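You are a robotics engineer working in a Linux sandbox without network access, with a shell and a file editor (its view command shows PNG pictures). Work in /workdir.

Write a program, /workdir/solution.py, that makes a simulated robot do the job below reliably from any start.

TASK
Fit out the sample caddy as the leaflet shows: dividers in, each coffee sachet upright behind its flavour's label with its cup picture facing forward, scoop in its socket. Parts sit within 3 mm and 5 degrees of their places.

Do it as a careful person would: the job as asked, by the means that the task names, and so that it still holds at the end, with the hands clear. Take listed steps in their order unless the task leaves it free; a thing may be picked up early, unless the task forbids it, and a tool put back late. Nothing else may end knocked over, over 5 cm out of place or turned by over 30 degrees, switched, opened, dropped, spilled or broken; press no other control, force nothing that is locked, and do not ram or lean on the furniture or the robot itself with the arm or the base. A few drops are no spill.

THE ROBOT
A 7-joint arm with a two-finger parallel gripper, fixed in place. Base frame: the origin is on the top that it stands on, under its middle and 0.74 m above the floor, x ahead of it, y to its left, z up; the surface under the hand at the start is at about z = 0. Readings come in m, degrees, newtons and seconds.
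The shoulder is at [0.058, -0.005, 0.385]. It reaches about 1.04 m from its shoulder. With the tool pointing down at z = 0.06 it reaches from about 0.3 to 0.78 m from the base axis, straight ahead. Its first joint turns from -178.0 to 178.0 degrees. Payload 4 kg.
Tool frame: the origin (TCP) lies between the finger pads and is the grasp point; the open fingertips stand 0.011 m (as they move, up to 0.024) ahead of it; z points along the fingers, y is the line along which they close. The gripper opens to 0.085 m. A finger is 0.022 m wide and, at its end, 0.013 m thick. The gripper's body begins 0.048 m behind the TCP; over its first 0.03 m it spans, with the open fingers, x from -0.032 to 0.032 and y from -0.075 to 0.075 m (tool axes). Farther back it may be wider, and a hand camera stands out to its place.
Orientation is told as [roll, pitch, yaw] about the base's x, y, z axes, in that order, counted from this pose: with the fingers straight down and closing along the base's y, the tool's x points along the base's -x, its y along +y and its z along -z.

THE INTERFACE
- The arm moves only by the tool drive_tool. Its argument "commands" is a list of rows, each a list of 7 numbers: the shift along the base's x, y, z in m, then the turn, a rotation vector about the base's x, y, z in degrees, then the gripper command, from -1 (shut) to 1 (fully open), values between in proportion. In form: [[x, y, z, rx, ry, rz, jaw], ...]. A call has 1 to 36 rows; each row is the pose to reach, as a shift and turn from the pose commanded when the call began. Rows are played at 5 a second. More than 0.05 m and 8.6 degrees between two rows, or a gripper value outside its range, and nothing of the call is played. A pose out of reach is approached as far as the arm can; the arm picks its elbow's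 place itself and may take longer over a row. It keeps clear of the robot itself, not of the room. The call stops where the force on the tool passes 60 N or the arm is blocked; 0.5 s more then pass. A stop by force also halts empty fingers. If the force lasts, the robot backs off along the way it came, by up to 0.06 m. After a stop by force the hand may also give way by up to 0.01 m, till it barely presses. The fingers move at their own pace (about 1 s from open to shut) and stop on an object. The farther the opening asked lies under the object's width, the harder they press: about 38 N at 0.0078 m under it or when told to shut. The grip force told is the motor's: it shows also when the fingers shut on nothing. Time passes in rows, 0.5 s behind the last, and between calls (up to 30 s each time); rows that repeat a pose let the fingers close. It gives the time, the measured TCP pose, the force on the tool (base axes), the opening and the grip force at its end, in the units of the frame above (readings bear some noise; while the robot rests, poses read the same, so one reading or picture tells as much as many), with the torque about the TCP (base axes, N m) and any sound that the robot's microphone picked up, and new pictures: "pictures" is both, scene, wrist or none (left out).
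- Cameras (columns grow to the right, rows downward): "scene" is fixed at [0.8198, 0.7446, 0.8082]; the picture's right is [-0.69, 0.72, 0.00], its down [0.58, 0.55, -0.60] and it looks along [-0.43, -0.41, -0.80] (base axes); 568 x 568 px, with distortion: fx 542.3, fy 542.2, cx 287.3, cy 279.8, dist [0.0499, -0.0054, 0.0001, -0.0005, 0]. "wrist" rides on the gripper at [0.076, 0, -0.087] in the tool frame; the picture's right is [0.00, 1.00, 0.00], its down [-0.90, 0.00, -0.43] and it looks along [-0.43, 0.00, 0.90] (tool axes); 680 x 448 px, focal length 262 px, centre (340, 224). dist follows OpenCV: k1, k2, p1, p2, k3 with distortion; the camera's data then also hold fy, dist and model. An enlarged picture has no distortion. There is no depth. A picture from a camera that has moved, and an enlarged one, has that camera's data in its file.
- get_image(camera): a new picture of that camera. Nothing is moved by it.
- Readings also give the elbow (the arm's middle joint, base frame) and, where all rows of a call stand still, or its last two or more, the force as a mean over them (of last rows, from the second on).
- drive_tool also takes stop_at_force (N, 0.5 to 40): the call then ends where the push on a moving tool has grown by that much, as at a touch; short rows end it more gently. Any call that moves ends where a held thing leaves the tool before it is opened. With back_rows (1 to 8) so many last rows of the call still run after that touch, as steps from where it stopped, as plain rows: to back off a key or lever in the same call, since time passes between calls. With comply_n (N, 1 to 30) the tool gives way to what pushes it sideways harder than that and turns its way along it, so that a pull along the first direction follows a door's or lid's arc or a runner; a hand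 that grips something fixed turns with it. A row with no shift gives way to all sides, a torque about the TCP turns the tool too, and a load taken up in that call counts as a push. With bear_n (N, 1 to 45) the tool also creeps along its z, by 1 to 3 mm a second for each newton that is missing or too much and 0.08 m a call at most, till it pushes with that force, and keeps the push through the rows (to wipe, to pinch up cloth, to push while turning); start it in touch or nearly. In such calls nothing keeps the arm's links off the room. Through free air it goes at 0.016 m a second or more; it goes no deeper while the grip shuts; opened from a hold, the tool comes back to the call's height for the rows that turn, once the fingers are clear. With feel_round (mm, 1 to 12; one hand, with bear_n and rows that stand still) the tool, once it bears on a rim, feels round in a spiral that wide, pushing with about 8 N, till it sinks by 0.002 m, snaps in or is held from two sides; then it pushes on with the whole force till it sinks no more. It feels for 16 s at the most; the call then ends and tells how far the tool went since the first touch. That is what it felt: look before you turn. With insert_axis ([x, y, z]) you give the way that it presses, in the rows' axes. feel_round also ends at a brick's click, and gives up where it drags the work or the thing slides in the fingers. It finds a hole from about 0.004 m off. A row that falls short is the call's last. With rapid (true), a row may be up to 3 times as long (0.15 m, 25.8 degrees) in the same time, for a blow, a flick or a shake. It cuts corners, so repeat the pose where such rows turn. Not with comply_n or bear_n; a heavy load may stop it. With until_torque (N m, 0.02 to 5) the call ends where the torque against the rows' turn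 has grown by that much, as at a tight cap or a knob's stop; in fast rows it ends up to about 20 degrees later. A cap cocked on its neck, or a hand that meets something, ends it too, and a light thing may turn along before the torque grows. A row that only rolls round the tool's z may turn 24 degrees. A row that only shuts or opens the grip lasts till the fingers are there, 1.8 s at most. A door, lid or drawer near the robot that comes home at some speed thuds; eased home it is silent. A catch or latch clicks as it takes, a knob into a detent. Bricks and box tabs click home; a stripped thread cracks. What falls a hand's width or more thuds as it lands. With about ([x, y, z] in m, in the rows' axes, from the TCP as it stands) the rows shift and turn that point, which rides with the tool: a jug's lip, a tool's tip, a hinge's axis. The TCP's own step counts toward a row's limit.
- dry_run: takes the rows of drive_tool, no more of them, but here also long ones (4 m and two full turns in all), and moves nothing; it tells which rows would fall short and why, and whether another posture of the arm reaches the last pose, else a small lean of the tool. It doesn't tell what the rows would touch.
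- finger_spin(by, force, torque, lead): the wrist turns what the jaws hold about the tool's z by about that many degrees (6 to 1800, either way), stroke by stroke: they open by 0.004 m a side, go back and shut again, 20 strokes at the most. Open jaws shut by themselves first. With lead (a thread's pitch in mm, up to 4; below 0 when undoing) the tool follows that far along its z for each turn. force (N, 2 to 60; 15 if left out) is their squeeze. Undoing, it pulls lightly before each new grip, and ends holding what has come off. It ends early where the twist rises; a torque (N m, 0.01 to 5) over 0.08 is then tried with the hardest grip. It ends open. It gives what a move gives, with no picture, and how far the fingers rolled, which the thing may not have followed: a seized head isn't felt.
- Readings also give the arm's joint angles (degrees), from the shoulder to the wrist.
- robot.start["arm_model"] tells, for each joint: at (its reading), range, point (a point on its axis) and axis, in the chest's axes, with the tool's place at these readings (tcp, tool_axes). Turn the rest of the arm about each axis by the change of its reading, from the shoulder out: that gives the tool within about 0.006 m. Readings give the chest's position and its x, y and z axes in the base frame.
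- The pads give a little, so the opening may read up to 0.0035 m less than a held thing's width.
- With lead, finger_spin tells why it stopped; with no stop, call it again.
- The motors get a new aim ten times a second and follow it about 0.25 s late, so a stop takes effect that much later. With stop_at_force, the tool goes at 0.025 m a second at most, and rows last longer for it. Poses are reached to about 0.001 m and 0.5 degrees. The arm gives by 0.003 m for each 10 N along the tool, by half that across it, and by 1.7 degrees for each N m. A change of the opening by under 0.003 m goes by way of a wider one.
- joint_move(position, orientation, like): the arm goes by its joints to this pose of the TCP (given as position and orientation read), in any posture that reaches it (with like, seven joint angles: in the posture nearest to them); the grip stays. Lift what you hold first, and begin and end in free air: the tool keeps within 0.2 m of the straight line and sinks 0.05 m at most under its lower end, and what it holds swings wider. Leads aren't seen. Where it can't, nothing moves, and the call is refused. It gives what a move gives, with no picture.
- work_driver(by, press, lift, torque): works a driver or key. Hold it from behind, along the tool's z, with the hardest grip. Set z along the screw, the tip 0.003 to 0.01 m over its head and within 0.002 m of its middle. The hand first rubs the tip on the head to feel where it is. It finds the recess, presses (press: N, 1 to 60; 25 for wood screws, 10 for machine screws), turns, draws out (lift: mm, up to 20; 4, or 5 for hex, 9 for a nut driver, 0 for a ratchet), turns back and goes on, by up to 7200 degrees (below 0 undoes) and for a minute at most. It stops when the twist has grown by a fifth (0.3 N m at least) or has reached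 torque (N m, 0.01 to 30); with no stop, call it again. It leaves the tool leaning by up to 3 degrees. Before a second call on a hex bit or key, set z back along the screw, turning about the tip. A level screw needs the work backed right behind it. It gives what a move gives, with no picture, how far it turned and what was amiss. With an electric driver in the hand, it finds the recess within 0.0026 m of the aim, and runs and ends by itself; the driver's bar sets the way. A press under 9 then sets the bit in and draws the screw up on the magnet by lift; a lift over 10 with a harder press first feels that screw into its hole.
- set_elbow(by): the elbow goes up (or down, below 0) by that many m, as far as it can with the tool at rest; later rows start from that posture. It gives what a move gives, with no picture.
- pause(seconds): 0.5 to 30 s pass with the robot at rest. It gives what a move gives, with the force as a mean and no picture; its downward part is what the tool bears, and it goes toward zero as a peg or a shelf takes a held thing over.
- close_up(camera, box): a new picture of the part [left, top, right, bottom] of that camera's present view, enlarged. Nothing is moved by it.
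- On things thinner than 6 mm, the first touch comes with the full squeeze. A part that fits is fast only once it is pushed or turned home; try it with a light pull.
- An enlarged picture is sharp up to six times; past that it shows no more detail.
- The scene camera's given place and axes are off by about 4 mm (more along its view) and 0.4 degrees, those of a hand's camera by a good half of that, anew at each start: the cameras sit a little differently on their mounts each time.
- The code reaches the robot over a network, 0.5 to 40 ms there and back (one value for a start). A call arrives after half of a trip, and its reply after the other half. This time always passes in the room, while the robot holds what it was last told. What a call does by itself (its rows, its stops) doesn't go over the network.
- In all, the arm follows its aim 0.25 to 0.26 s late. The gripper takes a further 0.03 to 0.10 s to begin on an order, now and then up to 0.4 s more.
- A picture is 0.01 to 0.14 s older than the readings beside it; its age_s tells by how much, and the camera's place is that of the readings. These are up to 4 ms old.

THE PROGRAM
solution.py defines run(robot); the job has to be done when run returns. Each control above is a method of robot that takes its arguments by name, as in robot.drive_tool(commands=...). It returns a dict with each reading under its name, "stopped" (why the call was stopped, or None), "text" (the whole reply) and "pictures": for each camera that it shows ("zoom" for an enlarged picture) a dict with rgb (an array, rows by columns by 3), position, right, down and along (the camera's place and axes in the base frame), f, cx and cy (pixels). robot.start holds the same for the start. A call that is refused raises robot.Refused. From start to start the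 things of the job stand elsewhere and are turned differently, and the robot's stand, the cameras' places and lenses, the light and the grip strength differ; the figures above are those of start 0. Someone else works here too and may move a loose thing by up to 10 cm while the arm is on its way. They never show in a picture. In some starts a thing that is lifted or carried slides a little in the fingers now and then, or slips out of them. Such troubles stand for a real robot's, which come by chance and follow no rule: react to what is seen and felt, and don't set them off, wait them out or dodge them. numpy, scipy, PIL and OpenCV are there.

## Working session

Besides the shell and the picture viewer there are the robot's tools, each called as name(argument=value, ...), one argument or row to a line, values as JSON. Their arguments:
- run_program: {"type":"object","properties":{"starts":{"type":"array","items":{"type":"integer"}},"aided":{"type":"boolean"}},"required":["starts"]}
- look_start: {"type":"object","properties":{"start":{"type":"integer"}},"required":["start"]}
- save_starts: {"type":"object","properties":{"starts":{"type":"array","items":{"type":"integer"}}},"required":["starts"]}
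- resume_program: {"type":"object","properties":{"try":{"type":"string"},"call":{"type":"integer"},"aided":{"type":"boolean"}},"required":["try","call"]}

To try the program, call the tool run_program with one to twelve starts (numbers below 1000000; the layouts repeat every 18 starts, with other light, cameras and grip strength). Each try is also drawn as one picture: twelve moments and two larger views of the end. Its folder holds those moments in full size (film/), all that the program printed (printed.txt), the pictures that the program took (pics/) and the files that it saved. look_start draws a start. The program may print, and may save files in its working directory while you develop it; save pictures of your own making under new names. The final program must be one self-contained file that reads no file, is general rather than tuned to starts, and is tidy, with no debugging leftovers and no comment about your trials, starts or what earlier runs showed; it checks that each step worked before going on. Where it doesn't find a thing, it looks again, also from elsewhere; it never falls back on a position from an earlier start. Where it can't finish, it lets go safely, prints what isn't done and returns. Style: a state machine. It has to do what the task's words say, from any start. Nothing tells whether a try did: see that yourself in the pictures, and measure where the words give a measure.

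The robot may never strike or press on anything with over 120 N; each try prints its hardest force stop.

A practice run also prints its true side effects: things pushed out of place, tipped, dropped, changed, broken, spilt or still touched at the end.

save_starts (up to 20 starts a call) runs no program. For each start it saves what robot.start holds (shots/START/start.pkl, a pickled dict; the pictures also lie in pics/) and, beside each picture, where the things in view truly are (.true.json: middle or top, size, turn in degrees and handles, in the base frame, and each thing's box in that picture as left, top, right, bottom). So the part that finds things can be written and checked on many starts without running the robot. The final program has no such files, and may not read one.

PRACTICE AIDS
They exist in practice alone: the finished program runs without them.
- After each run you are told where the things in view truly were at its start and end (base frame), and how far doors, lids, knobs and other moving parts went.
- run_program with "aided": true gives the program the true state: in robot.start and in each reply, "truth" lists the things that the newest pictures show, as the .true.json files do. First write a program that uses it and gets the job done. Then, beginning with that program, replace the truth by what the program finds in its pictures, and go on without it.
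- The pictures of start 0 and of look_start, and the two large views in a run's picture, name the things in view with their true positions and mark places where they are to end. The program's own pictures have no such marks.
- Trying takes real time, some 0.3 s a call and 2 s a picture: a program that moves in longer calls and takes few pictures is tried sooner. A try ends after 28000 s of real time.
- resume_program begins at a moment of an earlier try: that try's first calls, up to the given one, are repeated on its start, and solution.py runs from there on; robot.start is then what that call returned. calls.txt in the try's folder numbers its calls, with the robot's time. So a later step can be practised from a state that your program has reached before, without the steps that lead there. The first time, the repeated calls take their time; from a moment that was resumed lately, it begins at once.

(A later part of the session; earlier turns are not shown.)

View /workdir/pics/m_scene0.png

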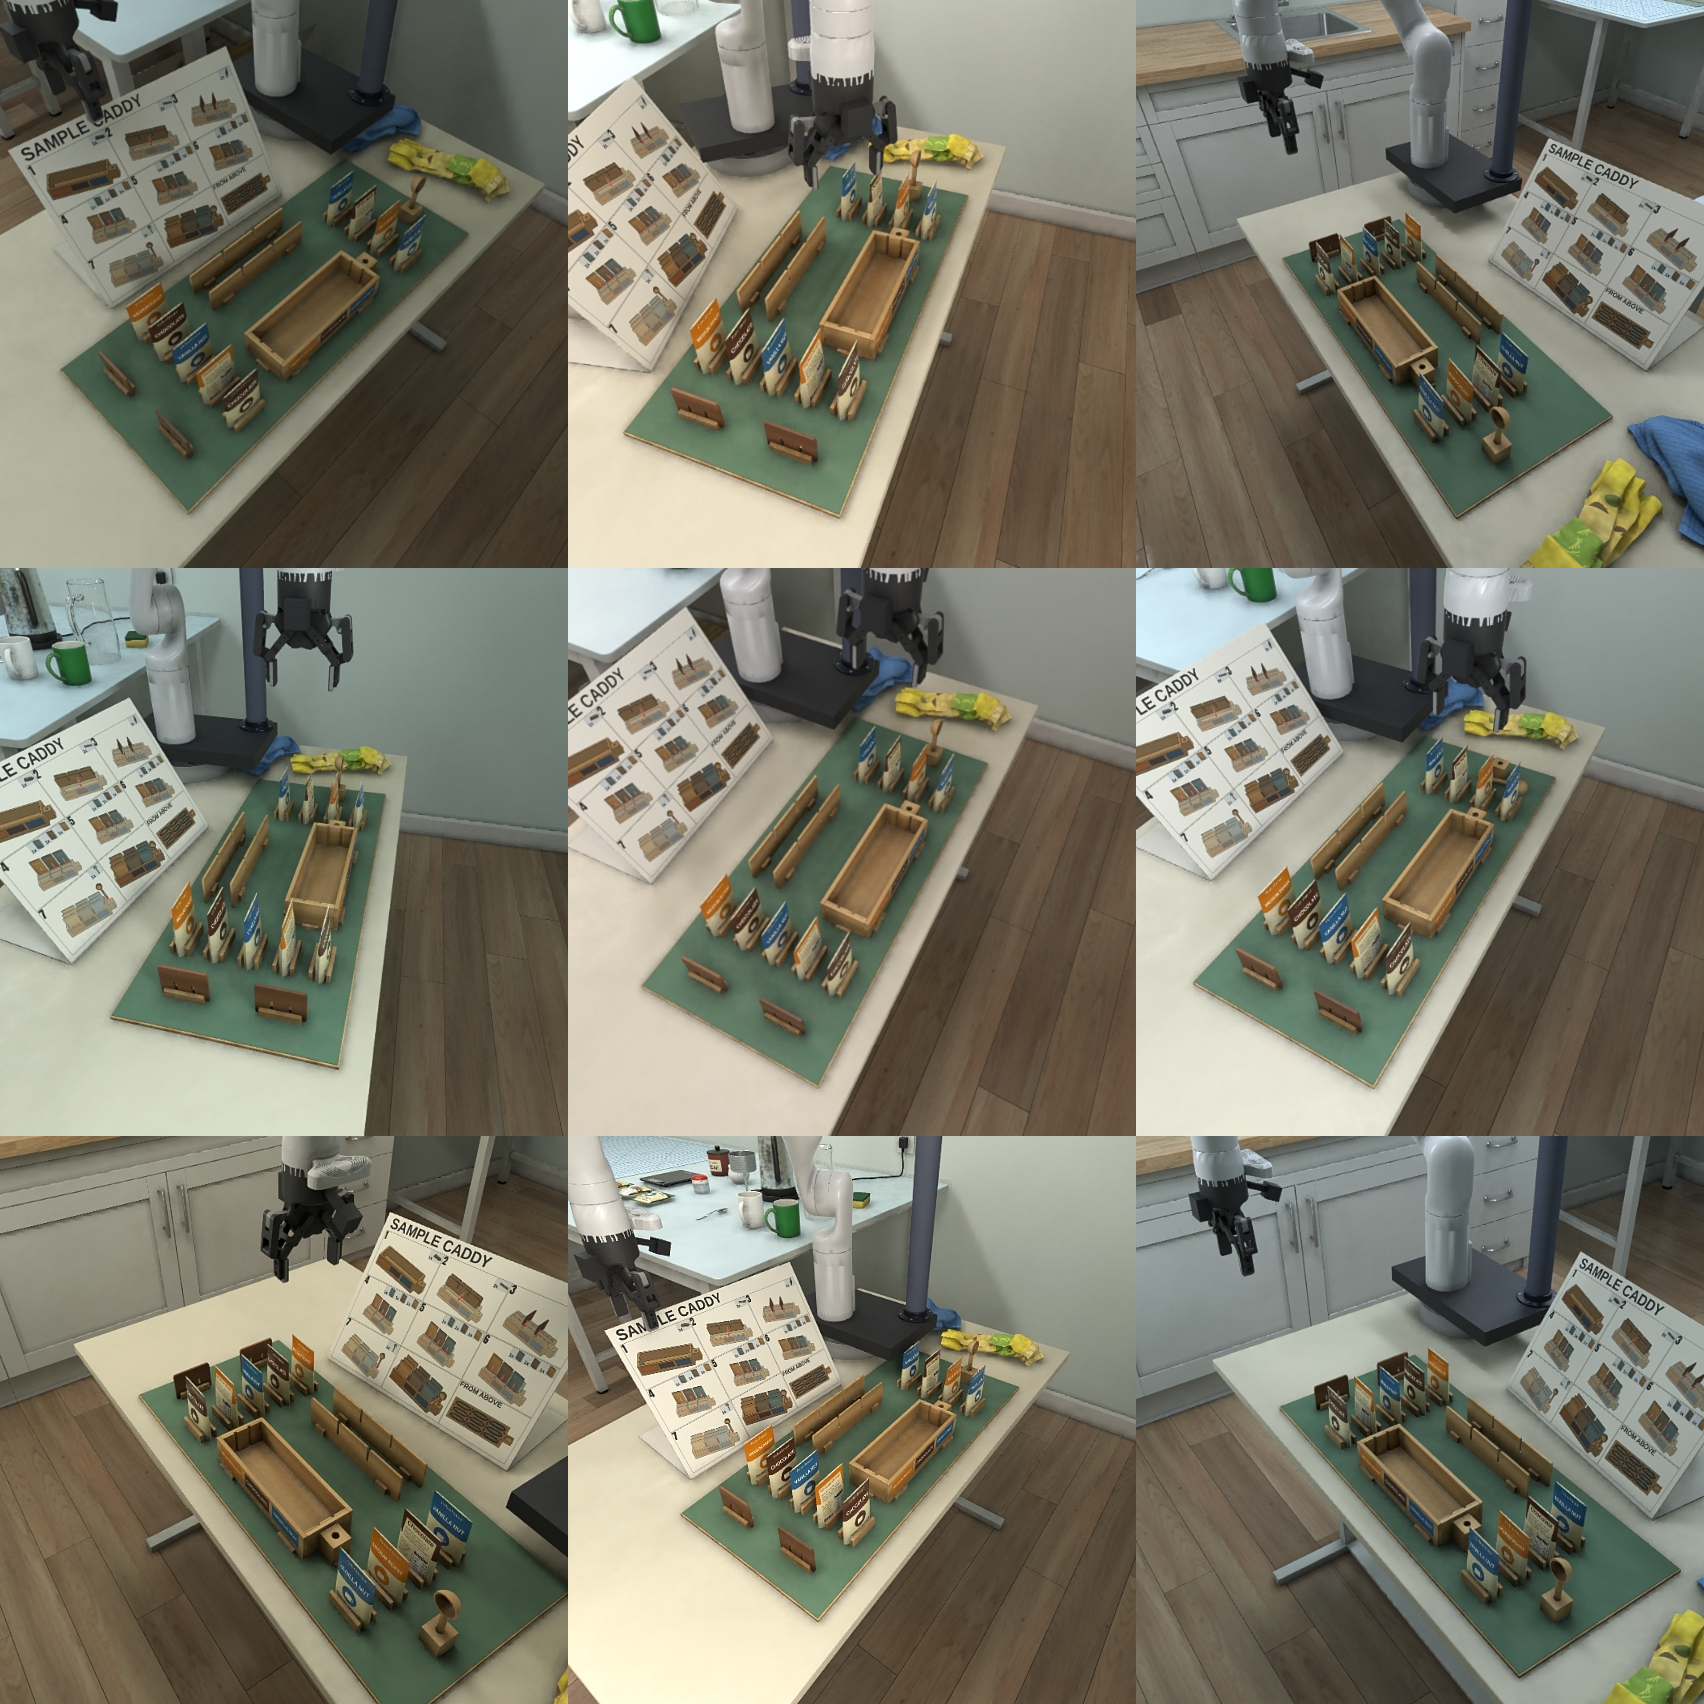

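View /workdir/pics/m_scene1.png

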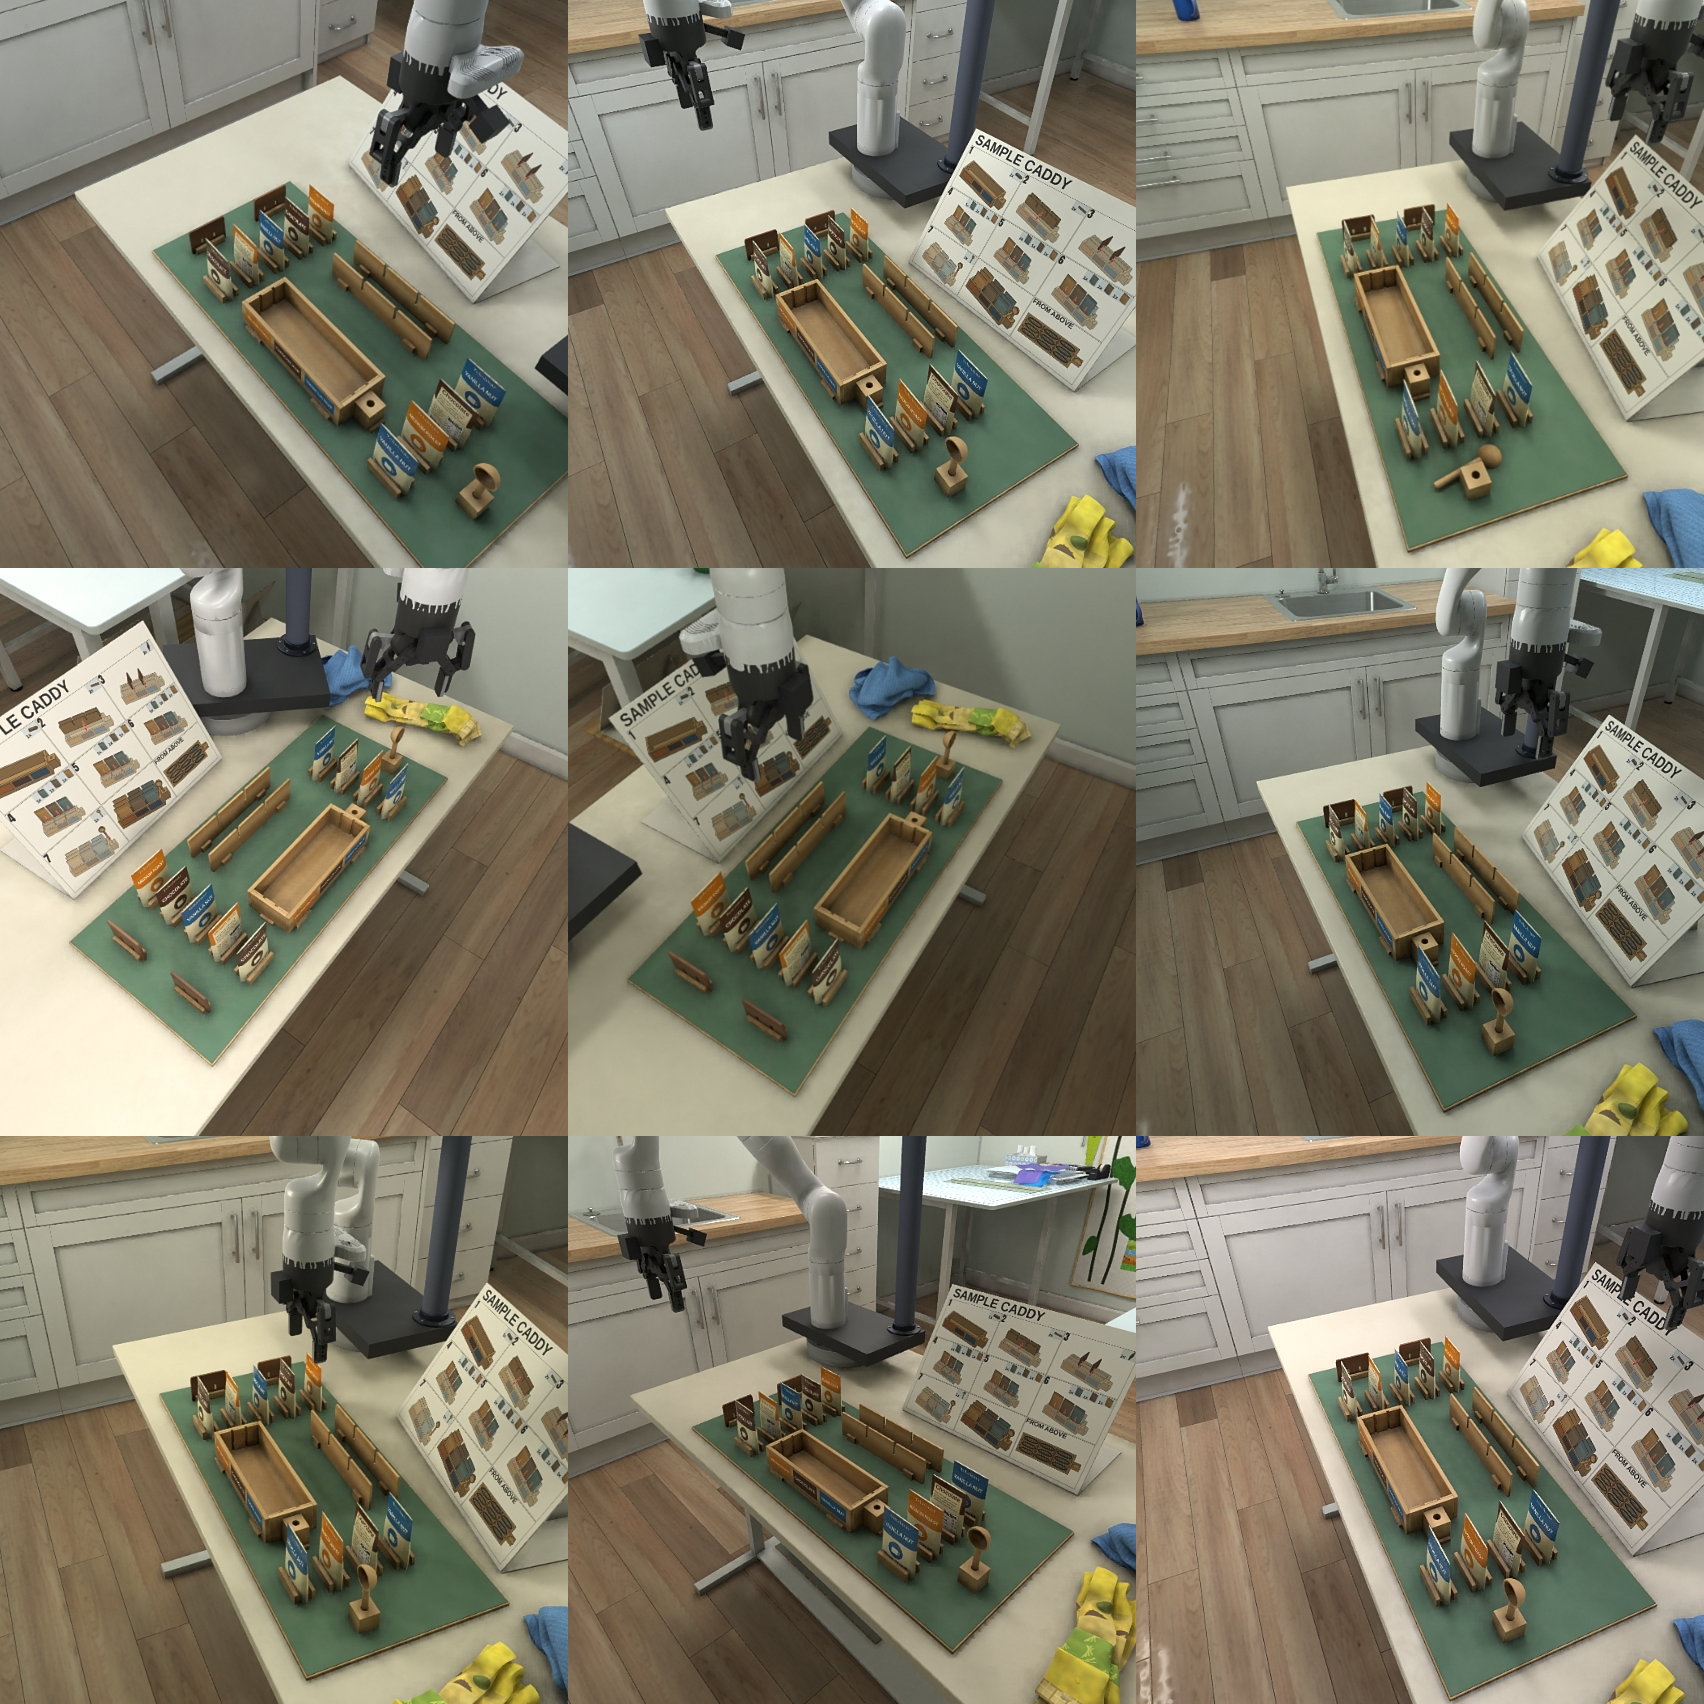

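```bash
cd /workdir; python3 - <<'E'
import json,pickle,numpy as np
for i in range(18):
    th=json.load(open(f'/workdir/shots/{i}/pics/000_scene.true.json'))['things']
    th2=json.load(open(f'/workdir/shots/{i}/pics/000_wrist.true.json'))['things']
    for t in th2:
        if not any(t['centre']==u['centre'] for u in th): th.append(t)
    L=[t for t in th if t['name']=='long divider']
    yaw=np.radians(L[0]['yaw']); R=np.array([[np.cos(yaw),-np.sin(yaw)],[np.sin(yaw),np.cos(yaw)]])
    c=np.array(L[0]['centre'][:2])-R@np.array([0,0.065])
    print(i,c.round(3),L[0]['yaw'],' | '.join(f"{t['name'][:3]} {np.round(R.T@(np.array(t['centre'][:2])-c)*1000).astype(int)} {(t['yaw']-L[0]['yaw'])%360:.0f}" for t in th))
print(set(t['name'] for t in th))
E
cat > solution.py <<'E'
import numpy as np
from PIL import Image
def run(robot):
    for k,b in enumerate([[0,40,140,180],[100,40,240,180],[0,130,140,270],[80,170,220,310],[150,130,290,270],[240,240,390,390],[370,160,470,260],[90,340,210,460],[0,40,290,330]]):
        r=robot.close_up(camera='scene',box=b)
        print(r['text'], r['pictures']['zoom']['rgb'].shape, {k:v for k,v in r['pictures']['zoom'].items() if k!='rgb'})
E
```

```text
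0 [0.41 0.36] 180.0 lon [ 0 65] 0 | lon [  0 115] 0 | sho [-305  -70] 90 | sho [-305   70] 90 | med [-205  110] 0 | med [215 -55] 0 | med [-205  -55] 180 | cho [-205 -110] 0 | cho [215   0] 180 | cho [-205   55] 0 | van [-205    0] 0 | van [215  55] 0 | van [ 215 -110] 0 | cof [310 -47] 0 | cad [-20 287] 358
1 [ 0.509 -0.   ] 135.0 lon [ 0 65] 0 | lon [  0 114] 0 | sho [-305  -70] 90 | sho [-305   70] 90 | med [-205  110] 0 | med [215 -55] 0 | med [-205  -55] 180 | cho [-205 -110] 0 | cho [215   0] 180 | cho [-205   55] 0 | van [-205    0] 0 | van [215  55] 0 | van [ 215 -110] 0 | cof [310 -47] 0 | sam [ 11 -75] 0 | cad [0 0] 0
2 [0.36 0.44] 90.0 lon [ 0 65] 0 | lon [  0 115] 0 | sho [-305  -70] 90 | sho [-305   70] 90 | med [-205  110] 0 | med [215 -55] 0 | med [-205  -55] 180 | cho [-205 -110] 0 | cho [215   0] 180 | cho [-205   55] 0 | van [-205    0] 0 | van [215  55] 0 | van [ 215 -110] 0 | cof [310 -47] 0 | sam [ 11 -75] 0
3 [0.41 0.36] -180.0 lon [ 0 65] 0 | lon [  0 115] 0 | sho [-305  -70] 90 | sho [-305   70] 90 | med [-205  110] 0 | med [215 -55] 0 | med [-205  -55] 180 | cho [-205 -110] 0 | cho [215   0] 180 | cho [-205   55] 0 | van [-205    0] 0 | van [215  55] 0 | van [ 215 -110] 0 | cof [310 -47] 0 | sam [ 11 -75] 0 | cad [0 0] 0
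4 [0.36 0.36] -180.0 lon [ 0 65] 0 | lon [  0 115] 0 | sho [-305  -70] 90 | sho [-305   70] 90 | med [-205  110] 0 | med [215 -55] 0 | med [-205  -55] 180 | cho [-205 -110] 0 | cho [215   0] 180 | cho [-205   55] 0 | van [-205    0] 0 | van [215  55] 0 | van [ 215 -110] 0 | cof [310 -47] 0 | sam [ 11 -75] 0 | cad [0 0] 0
5 [0.36 0.36] 180.0 lon [ 0 65] 0 | lon [  0 115] 0 | sho [-305  -70] 90 | sho [-305   70] 90 | med [-205  110] 0 | med [215 -55] 0 | med [-205  -55] 180 | cho [-205 -110] 0 | cho [215   0] 180 | cho [-205   55] 0 | van [-205    0] 0 | van [215  55] 0 | van [ 215 -110] 0 | cof [283 -69] 6 | sam [ 11 -75] 0 | cad [0 0] 0
6 [0.36 0.36] 180.0 lon [ 0 65] 0 | lon [  0 115] 0 | sho [-305  -70] 90 | sho [-305   70] 90 | med [-205  110] 0 | med [215 -55] 0 | med [-205  -55] 180 | cho [-205 -110] 0 | cho [215   0] 180 | cho [-205   55] 0 | van [-205    0] 0 | van [215  55] 0 | van [ 215 -110] 0 | cof [310 -47] 0 | cad [0 0] 0 | sam [ 11 -75] 0
7 [0.31 0.31] 180.0 lon [ 0 65] 0 | lon [  0 115] 0 | sho [-305  -70] 90 | sho [-305   70] 90 | med [-205  110] 0 | med [215 -55] 0 | med [-205  -55] 180 | cho [-205 -110] 0 | cho [215   0] 180 | cho [-205   55] 0 | van [-205    0] 0 | van [215  55] 0 | van [ 215 -110] 0 | cof [310 -47] 0 | cad [-81 296] 356
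8 [0.36 0.44] 90.0 lon [ 0 65] 0 | lon [  0 115] 0 | sho [-305  -70] 90 | sho [-305   70] 90 | med [-205  110] 0 | med [215 -55] 0 | med [-205  -55] 180 | cho [-205 -110] 0 | cho [215   0] 180 | cho [-205   55] 0 | van [-205    0] 0 | van [215  55] 0 | van [ 215 -110] 0 | cof [310 -47] 0
9 [0.36 0.36] -180.0 lon [ 0 65] 0 | lon [  0 115] 0 | sho [-305  -70] 90 | sho [-305   70] 90 | med [-205  110] 0 | med [215 -55] 0 | med [-205  -55] 180 | cho [-205 -110] 0 | cho [215   0] 180 | cho [-205   55] 0 | van [-205    0] 0 | van [215  55] 0 | van [ 215 -110] 0 | cof [310 -47] 0 | sam [ 11 -75] 0 | cad [0 0] 0
10 [0.36 0.44] 90.0 lon [ 0 65] 0 | lon [  0 115] 0 | sho [-305  -70] 90 | sho [-305   70] 90 | med [-205  110] 0 | med [215 -55] 0 | med [-205  -55] 180 | cho [-205 -110] 0 | cho [215   0] 180 | cho [-205   55] 0 | van [-205    0] 0 | van [215  55] 0 | van [ 215 -110] 0 | cof [310 -47] 0 | sam [ 11 -75] 0
11 [0.36 0.44] 90.0 lon [ 0 65] 0 | lon [  0 115] 0 | sho [-305  -70] 90 | sho [-305   70] 90 | med [-205  110] 0 | med [215 -55] 0 | med [-205  -55] 180 | cho [-205 -110] 0 | cho [215   0] 180 | cho [-205   55] 0 | van [-205    0] 0 | van [215  55] 0 | van [ 215 -110] 0 | cof [285 -49] 192 | cad [ 91 339] 351
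12 [0.438 0.071] 135.0 lon [ 0 65] 0 | lon [ -1 115] 0 | sho [-305  -71] 90 | sho [-305   69] 90 | med [-206  110] 0 | med [215 -55] 0 | med [-205  -55] 180 | cho [-205 -110] 0 | cho [215   0] 180 | cho [-205   55] 0 | van [-205    0] 0 | van [215  55] 0 | van [ 215 -110] 0 | cof [309 -47] 0 | sam [ 11 -76] 0 | cad [0 0] 0
13 [0.36 0.44] 90.0 lon [ 0 65] 0 | lon [  0 115] 0 | sho [-305  -70] 90 | sho [-305   70] 90 | med [-205  110] 0 | med [215 -55] 0 | med [-205  -55] 180 | cho [-205 -110] 0 | cho [215   0] 180 | cho [-205   55] 0 | van [-205    0] 0 | van [215  55] 0 | van [ 215 -110] 0 | cof [310 -47] 0 | sam [ 11 -75] 0 | cad [0 0] 0
14 [0.36 0.44] 90.0 lon [ 0 65] 0 | lon [  0 115] 0 | sho [-305  -70] 90 | sho [-305   70] 90 | med [-205  110] 0 | med [215 -55] 0 | med [-205  -55] 180 | cho [-205 -110] 0 | cho [215   0] 180 | cho [-205   55] 0 | van [-205    0] 0 | van [215  55] 0 | van [ 215 -110] 0 | cof [310 -47] 0 | cad [129 325] 349 | cad [0 0] 0
15 [0.36 0.44] 90.0 lon [ 0 65] 0 | lon [  0 115] 0 | sho [-305  -70] 90 | sho [-305   70] 90 | med [-205  110] 0 | med [215 -55] 0 | med [-205  -55] 180 | cho [-205 -110] 0 | cho [215   0] 180 | cho [-205   55] 0 | van [-205    0] 0 | van [215  55] 0 | van [ 215 -110] 0 | cof [310 -47] 0 | sam [ 11 -75] 0 | cad [0 0] 0
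16 [0.36 0.44] 90.0 lon [ 0 65] 0 | lon [  0 115] 0 | sho [-305  -70] 90 | sho [-305   70] 90 | med [-205  110] 0 | med [215 -55] 0 | med [-205  -55] 180 | cho [-205 -110] 0 | cho [215   0] 180 | cho [-205   55] 0 | van [-205    0] 0 | van [215  55] 0 | van [ 215 -110] 0 | cof [310 -47] 0
17 [0.36 0.44] 90.0 lon [ 0 65] 0 | lon [  0 115] 0 | sho [-305  -70] 90 | sho [-305   70] 90 | med [-205  110] 0 | med [215 -55] 0 | med [-205  -55] 180 | cho [-205 -110] 0 | cho [215   0] 180 | cho [-205   55] 0 | van [-205    0] 0 | van [215  55] 0 | van [ 215 -110] 0 | cof [310 -47] 0 | cad [ 79 289] 357 | cad [0 0] 0
{'long divider', 'chocolate sachet', 'caddy board', 'vanilla nut sachet', 'medium roast sachet', 'caddy leaflet', 'short divider', 'coffee scoop'}
```

run_program(
  starts=[0],
)

```text
start 0: the program ran to its end; ended at 0 s after 9 calls; force stops 0; side effects: none; picture: runs/003_start0/film.png
truly, at the start (base frame, m): long divider middle [0.41, 0.295, 0.036], turned 180.0 degrees; long divider middle [0.41, 0.245, 0.036], turned 180.0 degrees; short divider middle [0.715, 0.43, 0.036], turned -90.0 degrees; short divider middle [0.715, 0.29, 0.036], turned -90.0 degrees; medium roast sachet middle [0.615, 0.25, 0.058], turned 180.0 degrees; medium roast sachet middle [0.195, 0.415, 0.058], turned 180.0 degrees; medium roast sachet middle [0.615, 0.415, 0.058], turned 0.0 degrees; chocolate sachet middle [0.615, 0.47, 0.058], turned 180.0 degrees; chocolate sachet middle [0.195, 0.36, 0.058], turned 0.0 degrees; chocolate sachet middle [0.615, 0.305, 0.058], turned 180.0 degrees; vanilla nut sachet middle [0.615, 0.36, 0.058], turned 180.0 degrees; vanilla nut sachet middle [0.195, 0.305, 0.058], turned 180.0 degrees; vanilla nut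 sachet middle [0.195, 0.47, 0.058], turned 180.0 degrees; coffee scoop middle [0.1, 0.407, 0.063], turned 180.0 degrees; caddy leaflet middle [0.43, 0.073, 0.133], turned 178.0 degrees
truly, at the end (base frame, m): long divider middle [0.41, 0.295, 0.036], turned 180.0 degrees; long divider middle [0.41, 0.245, 0.036], turned 180.0 degrees; short divider middle [0.715, 0.43, 0.036], turned -90.0 degrees; short divider middle [0.715, 0.29, 0.036], turned -90.0 degrees; medium roast sachet middle [0.615, 0.25, 0.058], turned 180.0 degrees; medium roast sachet middle [0.195, 0.415, 0.058], turned 180.0 degrees; medium roast sachet middle [0.615, 0.415, 0.058], turned 0.0 degrees; chocolate sachet middle [0.615, 0.47, 0.058], turned 180.0 degrees; chocolate sachet middle [0.195, 0.36, 0.058], turned 0.0 degrees; chocolate sachet middle [0.615, 0.305, 0.058], turned 180.0 degrees; vanilla nut sachet middle [0.615, 0.36, 0.058], turned 180.0 degrees; vanilla nut sachet middle [0.195, 0.305, 0.058], turned 180.0 degrees; vanilla nut sachet middle [0.195, 0.47, 0.058], turned 180.0 degrees; coffee scoop middle [0.1, 0.407, 0.063], turned 180.0 degrees; caddy leaflet middle [0.43, 0.073, 0.133], turned 178.0 degrees
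array([ 0.578 ,  0.5548, -0.5984]), 'along': array([-0.4317, -0.4144, -0.8012]), 'f': 2225.7, 'cx': 1162.7, 'cy': 971.6, 'age_s': 0.032}
4.09 times; it has an f, cx and cy of its own (568, 568, 3) {'position': array([0.8198, 0.7446, 0.8082]), 'right': array([-0.6925,  0.7215,  0.    ]), 'down': array([ 0.578 ,  0.5548, -0.5984]), 'along': array([-0.4317, -0.4144, -0.8012]), 'f': 2215.3, 'cx': 759.1, 'cy': 971.6, 'age_s': 0.019}
4.09 times; it has an f, cx and cy of its own (568, 568, 3) {'position': array([0.8198, 0.7446, 0.8082]), 'right': array([-0.6925,  0.7215,  0.    ]), 'down': array([ 0.578 ,  0.5548, -0.5984]), 'along': array([-0.4317, -0.4144, -0.8012]), 'f': 2215.3, 'cx': 1161.1, 'cy': 607.5, 'age_s': 0.015}
4.07 times; it has an f, cx and cy of its own (568, 568, 3) {'position': array([0.8198, 0.7446, 0.8082]), 'right': array([-0.6925,  0.7215,  0.    ]), 'down': array([ 0.578 ,  0.5548, -0.5984]), 'along': array([-0.4317, -0.4144, -0.8012]), 'f': 2205.1, 'cx': 838.4, 'cy': 445.2, 'age_s': 0.045}
4.07 times; it has an f, cx and cy of its own (568, 568, 3) {'position': array([0.8198, 0.7446, 0.8082]), 'right': array([-0.6925,  0.7215,  0.    ]), 'down': array([ 0.578 ,  0.5548, -0.5984]), 'along': array([-0.4317, -0.4144, -0.8012]), 'f': 2207.6, 'cx': 556.7, 'cy': 607.6, 'age_s': 0.042}
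3.79 times; it has an f, cx and cy of its own (568, 568, 3) {'position': array([0.8198, 0.7446, 0.8082]), 'right': array([-0.6925,  0.7215,  0.    ]), 'down': array([ 0.578 ,  0.5548, -0.5984]), 'along': array([-0.4317, -0.4144, -0.8012]), 'f': 2056.5, 'cx': 179.2, 'cy': 150.8, 'age_s': 0.038}
5.69 times; it has an f, cx and cy of its own (568, 568, 3) {'position': array([0.8198, 0.7446, 0.8082]), 'right': array([-0.6925,  0.7215,  0.    ]), 'down': array([ 0.578 ,  0.5548, -0.5984]), 'along': array([-0.4317, -0.4144, -0.8012]), 'f': 3088.2, 'cx': -468.4, 'cy': 680.1, 'age_s': 0.025}
4.76 times; it has an f, cx and cy of its own (568, 568, 3) {'position': array([0.8198, 0.7446, 0.8082]), 'right': array([-0.6925,  0.7215,  0.    ]), 'down': array([ 0.578 ,  0.5548, -0.5984]), 'along': array([-0.4317, -0.4144, -0.8012]), 'f': 2582.5, 'cx': 932.8, 'cy': -284.9, 'age_s': 0.021}
1.97 times; it has an f, cx and cy of its own (568, 568, 3) {'position': array([0.8198, 0.7446, 0.8082]), 'right': array([-0.6925,  0.7215,  0.    ]), 'down': array([ 0.578 ,  0.5548, -0.5984]), 'along': array([-0.4317, -0.4144, -0.8012]), 'f': 1070.1, 'cx': 560.6, 'cy': 468.8, 'age_s': 0.018}
```

```bash
cd /workdir; ls -R runs/003_start0; cat > mont.py <<'E'
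import sys,glob
from PIL import Image
def mont(files,out,cols=3,scale=1.0):
    ims=[Image.open(f).convert('RGB') if isinstance(f,str) else Image.fromarray(f) for f in files]
    if scale!=1: ims=[i.resize((int(i.width*scale),int(i.height*scale)),Image.LANCZOS) for i in ims]
    w=max(i.width for i in ims);h=max(i.height for i in ims)
    M=Image.new('RGB',(w*min(cols,len(ims)),h*((len(ims)+cols-1)//cols)))
    for k,i in enumerate(ims): M.paste(i,(w*(k%cols),h*(k//cols)))
    M.save(out)
if __name__=='__main__':
    mont(sys.argv[4:],sys.argv[1],int(sys.argv[2]),float(sys.argv[3]))
E
python3 mont.py pics/a.png 3 1 runs/003_start0/pics/*zoom.png
```

```text
runs/003_start0:
calls.txt
film
film.png
pics
printed.txt
solution.py

runs/003_start0/film:
00_0s.png
01_0s.png
02_0s.png
03_0s.png
04_0s.png
05_0s.png
06_0s.png
07_0s.png
08_0s.png
09_0s.png
10_0s.png
11_0s.png

runs/003_start0/pics:
000_scene.json
000_scene.png
000_wrist.json
000_wrist.png
001_zoom.json
001_zoom.png
002_zoom.json
002_zoom.png
003_zoom.json
003_zoom.png
004_zoom.json
004_zoom.png
005_zoom.json
005_zoom.png
006_zoom.json
006_zoom.png
007_zoom.json
007_zoom.png
008_zoom.json
008_zoom.png
009_zoom.json
009_zoom.png
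```

View /workdir/pics/a.png

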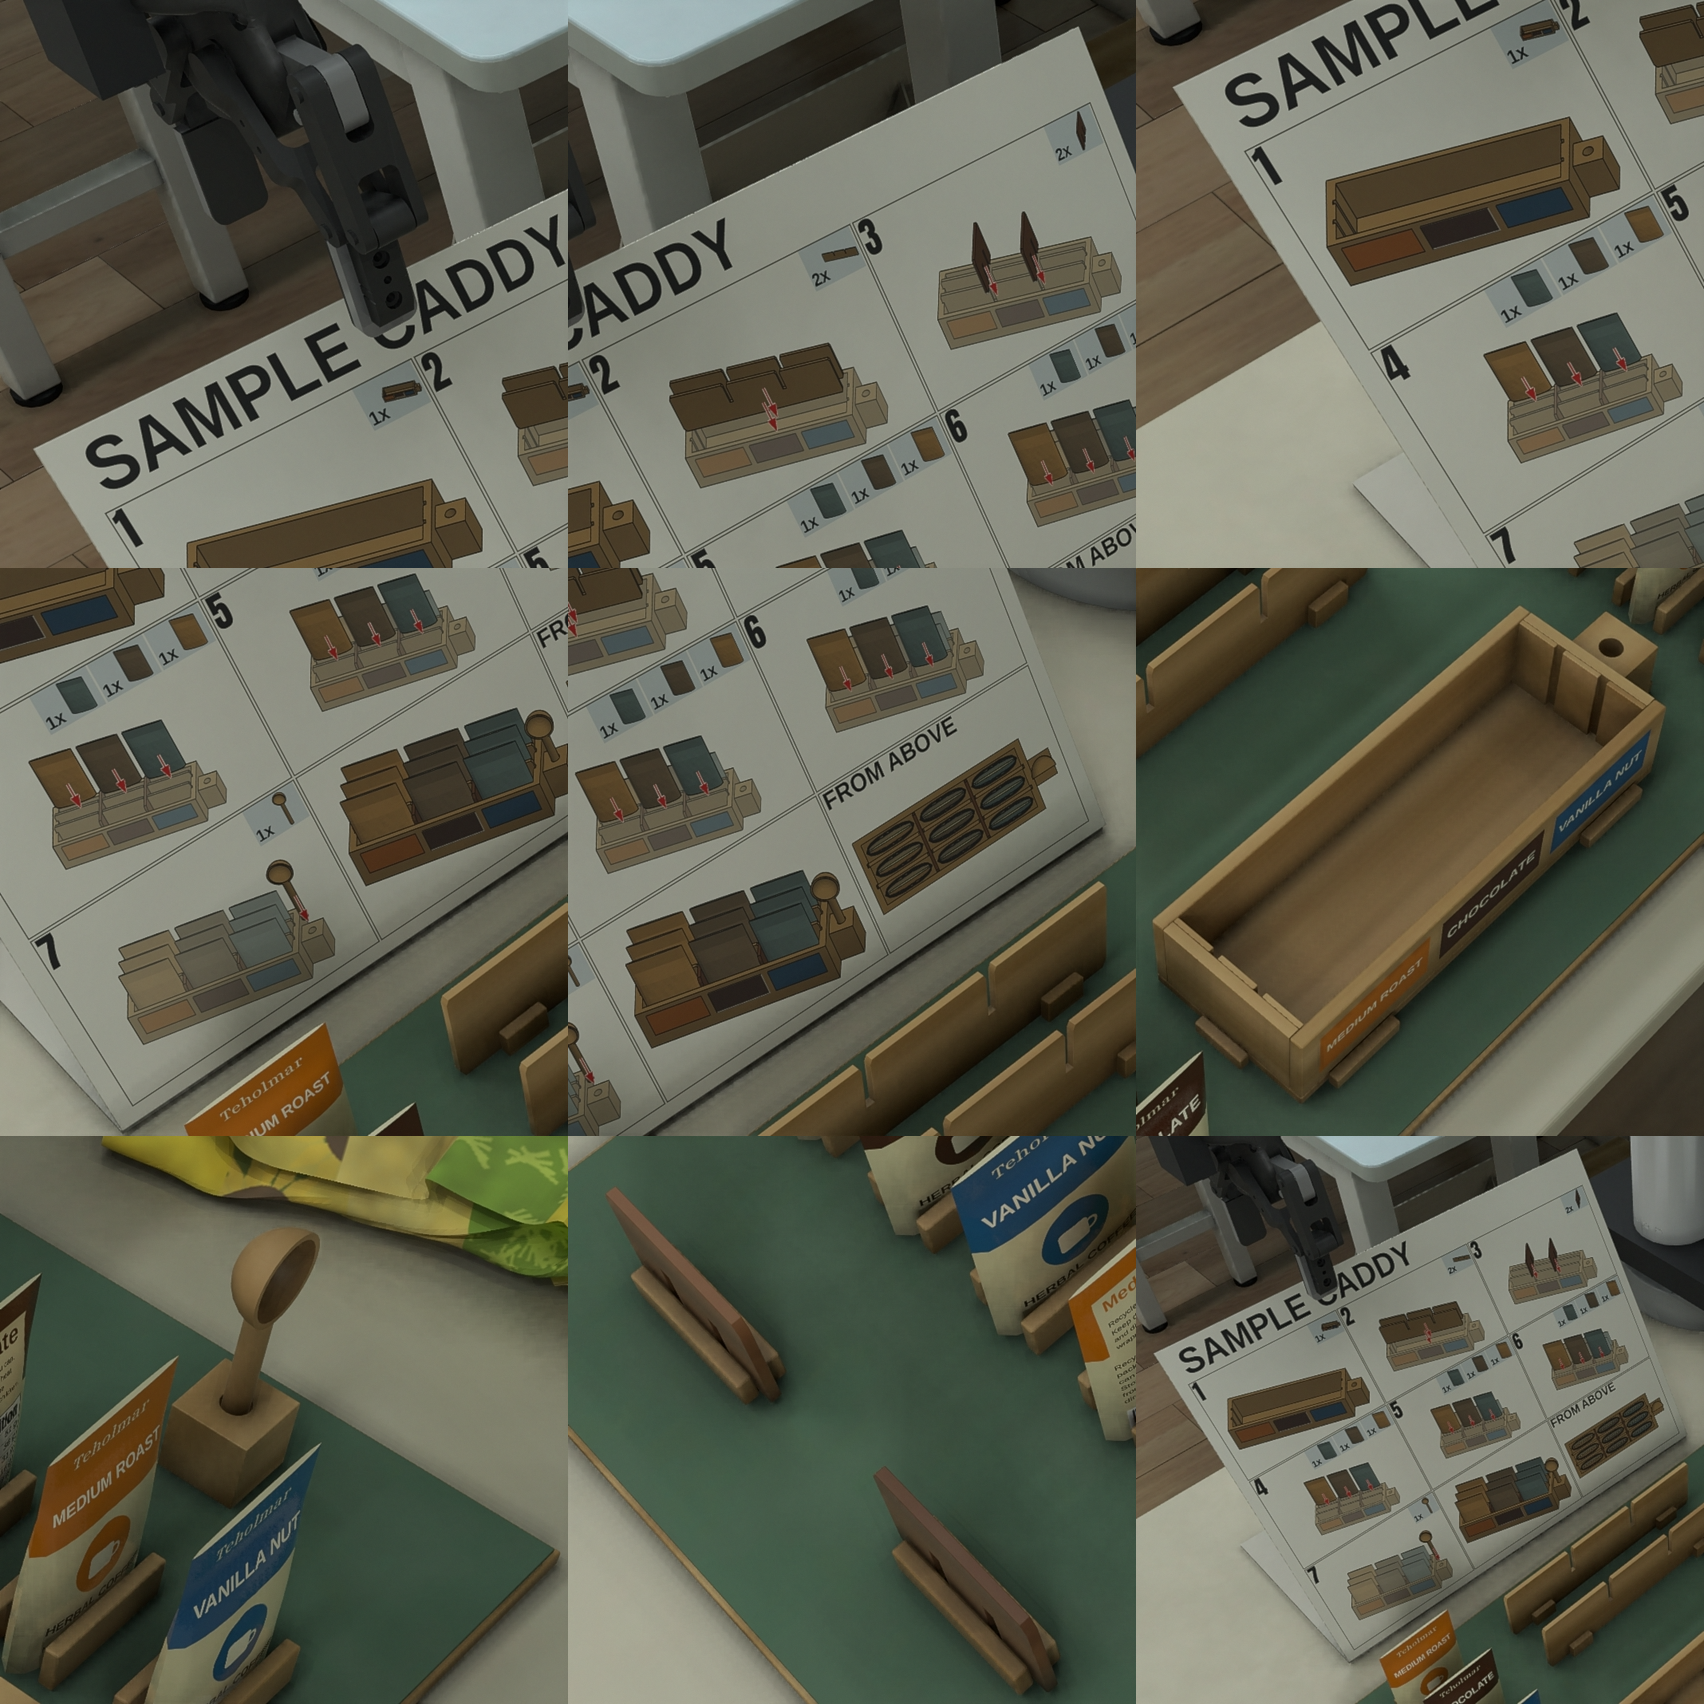

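save_starts(
  starts=[18,19,20,21,22,23,24,25,26,27,28,29,30,31,32,33,34,35,41,47],
)

```text
shots/18: start.pkl, pics/000_scene.true.json, pics/000_wrist.true.json
shots/19: start.pkl, pics/000_scene.true.json, pics/000_wrist.true.json
shots/20: start.pkl, pics/000_scene.true.json, pics/000_wrist.true.json
shots/21: start.pkl, pics/000_scene.true.json, pics/000_wrist.true.json
shots/22: start.pkl, pics/000_scene.true.json, pics/000_wrist.true.json
shots/23: start.pkl, pics/000_scene.true.json, pics/000_wrist.true.json
shots/24: start.pkl, pics/000_scene.true.json, pics/000_wrist.true.json
shots/25: start.pkl, pics/000_scene.true.json, pics/000_wrist.true.json
shots/26: start.pkl, pics/000_scene.true.json, pics/000_wrist.true.json
shots/27: start.pkl, pics/000_scene.true.json, pics/000_wrist.true.json
shots/28: start.pkl, pics/000_scene.true.json, pics/000_wrist.true.json
shots/29: start.pkl, pics/000_scene.true.json, pics/000_wrist.true.json
shots/30: start.pkl, pics/000_scene.true.json, pics/000_wrist.true.json
shots/31: start.pkl, pics/000_scene.true.json, pics/000_wrist.true.json
shots/32: start.pkl, pics/000_scene.true.json, pics/000_wrist.true.json
shots/33: start.pkl, pics/000_scene.true.json, pics/000_wrist.true.json
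shots/34: start.pkl, pics/000_scene.true.json, pics/000_wrist.true.json
shots/35: start.pkl, pics/000_scene.true.json, pics/000_wrist.true.json
shots/41: start.pkl, pics/000_scene.true.json, pics/000_wrist.true.json
shots/47: start.pkl, pics/000_scene.true.json, pics/000_wrist.true.json
```

```bash
cd /workdir; cat > lay.py <<'E'
import json,pickle,numpy as np,sys
for i in sys.argv[1:]:
    d=pickle.load(open(f'/workdir/shots/{i}/start.pkl','rb'))
    th=json.load(open(f'/workdir/shots/{i}/pics/000_scene.true.json'))['things']
    th2=json.load(open(f'/workdir/shots/{i}/pics/000_wrist.true.json'))['things']
    for t in th2:
        if not any(t['centre']==u['centre'] for u in th): th.append(t)
    L=[t for t in th if t['name']=='long divider']
    yaw=np.radians(L[0]['yaw']); R=np.array([[np.cos(yaw),-np.sin(yaw)],[np.sin(yaw),np.cos(yaw)]])
    c=np.array(L[0]['centre'][:2])-R@np.array([0,0.065])
    s=''.join(t['name'][0]+('' if (t['yaw']-L[0]['yaw'])%360<90 else "'") for t in th if 'sachet' in t['name'])
    print(i,c.round(3),L[0]['yaw'],d['position'],d['pictures']['scene']['position'].round(2),s,' | '.join(f"{t['name'][-7:]} {np.round(R.T@(np.array(t['centre'][:2])-c)*1000).astype(int)} {(t['yaw']-L[0]['yaw'])%360:.0f} t{t['tilt']}" for t in th if 'scoop' in t['name'] or 'leaf' in t['name']))
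E
python3 lay.py 18 19 20 21 22 23 24 25 26 27 28 29 30 31 32 33 34 35 41 47
```

```text
18 [0.41 0.36] 180.0 [0.2026, 0.4959, 0.272] [0.93 0.82 0.71] mmm'cc'cvvv e scoop [310 -47] 0 t0
19 [ 0.509 -0.   ] 135.0 [0.496, -0.2223, 0.3621] [ 1.2  -0.23  0.59] mmm'cc'cvvv e scoop [310 -47] 0 t0 | leaflet [-76 325] 12 t0
20 [0.36 0.44] 90.0 [0.0098, 0.4597, 0.3434] [0.52 0.99 0.84] mmm'cc'cvvv e scoop [310 -47] 0 t0 | leaflet [106 363] 5 t0
21 [0.41 0.36] 180.0 [0.3311, 0.4309, 0.3264] [1.11 0.58 0.65] mmm'cc'cvvv e scoop [310 -47] 0 t0
22 [0.36 0.36] 180.0 [0.4782, 0.2583, 0.3127] [0.99 0.51 0.7 ] mmm'cc'cvvv e scoop [310 -47] 0 t0
23 [0.36 0.36] 180.0 [0.4676, 0.2897, 0.3148] [0.83 0.77 0.75] mmm'cc'cvvv e scoop [283 -69] 6 t90
24 [0.36 0.36] -180.0 [0.3348, 0.2857, 0.3474] [-0.23  0.46  0.79] mmm'cc'cvvv e scoop [310 -47] 0 t0
25 [0.31 0.31] 180.0 [0.0894, 0.4269, 0.3448] [0.8  0.61 0.85] mmm'cc'cvvv e scoop [310 -47] 0 t0
26 [0.36 0.44] 90.0 [0.2833, 0.3623, 0.3376] [0.73 1.04 0.66] mmm'cc'cvvv e scoop [310 -47] 0 t0
27 [0.36 0.36] 180.0 [0.3092, 0.4329, 0.2913] [1.09 0.58 0.68] mmm'cc'cvvv e scoop [310 -47] 0 t0
28 [0.36 0.44] 90.0 [0.4653, 0.2806, 0.3406] [0.65 0.96 0.82] mmm'cc'cvvv e scoop [310 -47] 0 t0
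29 [0.36 0.44] 90.0 [0.4184, 0.1861, 0.3626] [0.88 1.03 1.08] mmm'cc'cvvv e scoop [285 -49] 192 t90
30 [0.438 0.071] 135.0 [0.5407, -0.0554, 0.33] [0.17 0.75 0.67] mmm'cc'cvvv e scoop [309 -47] 0 t0
31 [0.36 0.44] 90.0 [0.5144, 0.1732, 0.2624] [0.89 1.   1.15] mmm'cc'cvvv e scoop [310 -47] 0 t0
32 [0.36 0.44] 90.0 [0.3601, 0.2593, 0.2714] [1.15 1.05 1.45] mmm'cc'cvvv e scoop [310 -47] 0 t0
33 [0.36 0.44] 90.0 [0.0578, 0.4315, 0.3407] [0.83 0.79 0.8 ] mmm'cc'cvvv e scoop [310 -47] 0 t0 | leaflet [111 309] 352 t0
34 [0.36 0.44] 90.0 [0.042, 0.4899, 0.3244] [0.79 0.03 0.79] mmm'cc'cvvv e scoop [310 -47] 0 t0 | leaflet [104 341] 2 t0
35 [0.36 0.44] 90.0 [0.5397, 0.0634, 0.2749] [0.76 1.   0.69] mmm'cc'cvvv e scoop [310 -47] 0 t0
41 [0.36 0.36] 180.0 [0.3373, 0.2983, 0.3307] [0.88 0.58 0.8 ] mmm'cc'cvvv e scoop [283 -69] 6 t90
47 [0.36 0.44] 90.0 [0.5368, 0.1836, 0.2858] [0.86 1.34 0.76] mmm'cc'cvvv e scoop [285 -49] 192 t90
```

```bash
cd /workdir; cat > base.py <<'E'
import numpy as np, cv2, pickle
from scipy.spatial.transform import Rotation as Rot
DOWN=np.diag([-1.,1.,-1.])
def rz(d): return Rot.from_euler('z',d,degrees=True).as_matrix()
def rx(d): return Rot.from_euler('x',d,degrees=True).as_matrix()
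def ry(d): return Rot.from_euler('y',d,degrees=True).as_matrix()
def pose_of(r):
    return np.array(r['position'],float), Rot.from_euler('xyz',r['orientation'],degrees=True).as_matrix()@DOWN
class Arm:
    def __init__(s,robot):
        s.robot=robot; s.r=robot.start; s.jaw=1.0
        s.p,s.R=pose_of(s.r)
    def go(s,p=None,R=None,jaw=None,step=0.04,turn=8,hold=1,**kw):
        p=s.p if p is None else np.array(p,float); R=s.R if R is None else R
        if jaw is not None: s.jaw=jaw
        while True:
            d=p-s.p; w=Rot.from_matrix(R@s.R.T).as_rotvec(degrees=True)
            n=max(1,int(np.ceil(max(np.linalg.norm(d)/step,np.linalg.norm(w)/turn))))
            m=min(n,36-hold)
            rows=[[*(d*k/n),*(w*k/n),s.jaw] for k in range(1,m+1)]
            rows+=[rows[-1]]*hold
            s.r=s.robot.drive_tool(commands=[[float(v) for v in r] for r in rows],**kw)
            if s.r['stopped']:
                print('STOP',s.r['text']); s.p,s.R=pose_of(s.r); return s.r
            s.p=s.p+d*m/n; s.R=Rot.from_rotvec(w*m/n,degrees=True).as_matrix()@s.R
            if m==n: return s.r
    def err(s):
        p,R=pose_of(s.r)
        return np.round((p-s.p)*1000,1),np.round(Rot.from_matrix(R@s.R.T).as_rotvec(degrees=True),2)
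E
cat > explore1.py <<'E'
def run(robot):
    a=Arm(robot)
    B=rz(180); c=np.array([0.41,0.36,0])
    W=lambda x,y,z:c+B@np.array([x,y,z])/1000
    print(robot.start.get('truth'))
    def view(x,y,z,yaw,zooms=(),pitch=0):
        r=a.go(W(x,y,z),rz(yaw)@ry(pitch)@DOWN,pictures='wrist',hold=2)
        print((x,y,z,yaw),a.err(),r['joint angles'],r['force'],r['torque'],r['elbow'])
        for b in zooms: robot.close_up(camera='wrist',box=b)
        return r
    Z=[[227,40,453,190],[227,150,453,300]]
    a.go(W(0,0,350))
    r=view(0,0,300,0); print(r['text']); print(r.keys())
    view(0,-75,150,0,Z)
    view(90,-75,130,0,Z)
    view(-90,-75,130,0,Z)
    view(-90,-75,130,90,Z)
    view(0,-75,130,90,Z)
    view(100,-75,130,90,Z)
    view(100,-75,130,180,Z)
    view(0,-75,130,180,Z)
    view(0,-90,130,180); view(0,-90,130,90); view(0,-90,130,0)
    view(0,-90,130,-90,Z)
    view(0,50,130,-90,Z)
    view(250,-20,160,-90,Z)
    view(250,-20,160,0,Z)
    view(-230,70,160,0,Z)
    view(-200,0,160,0,Z)
E
cat base.py explore1.py > solution.py
```

```text
(no output)
```

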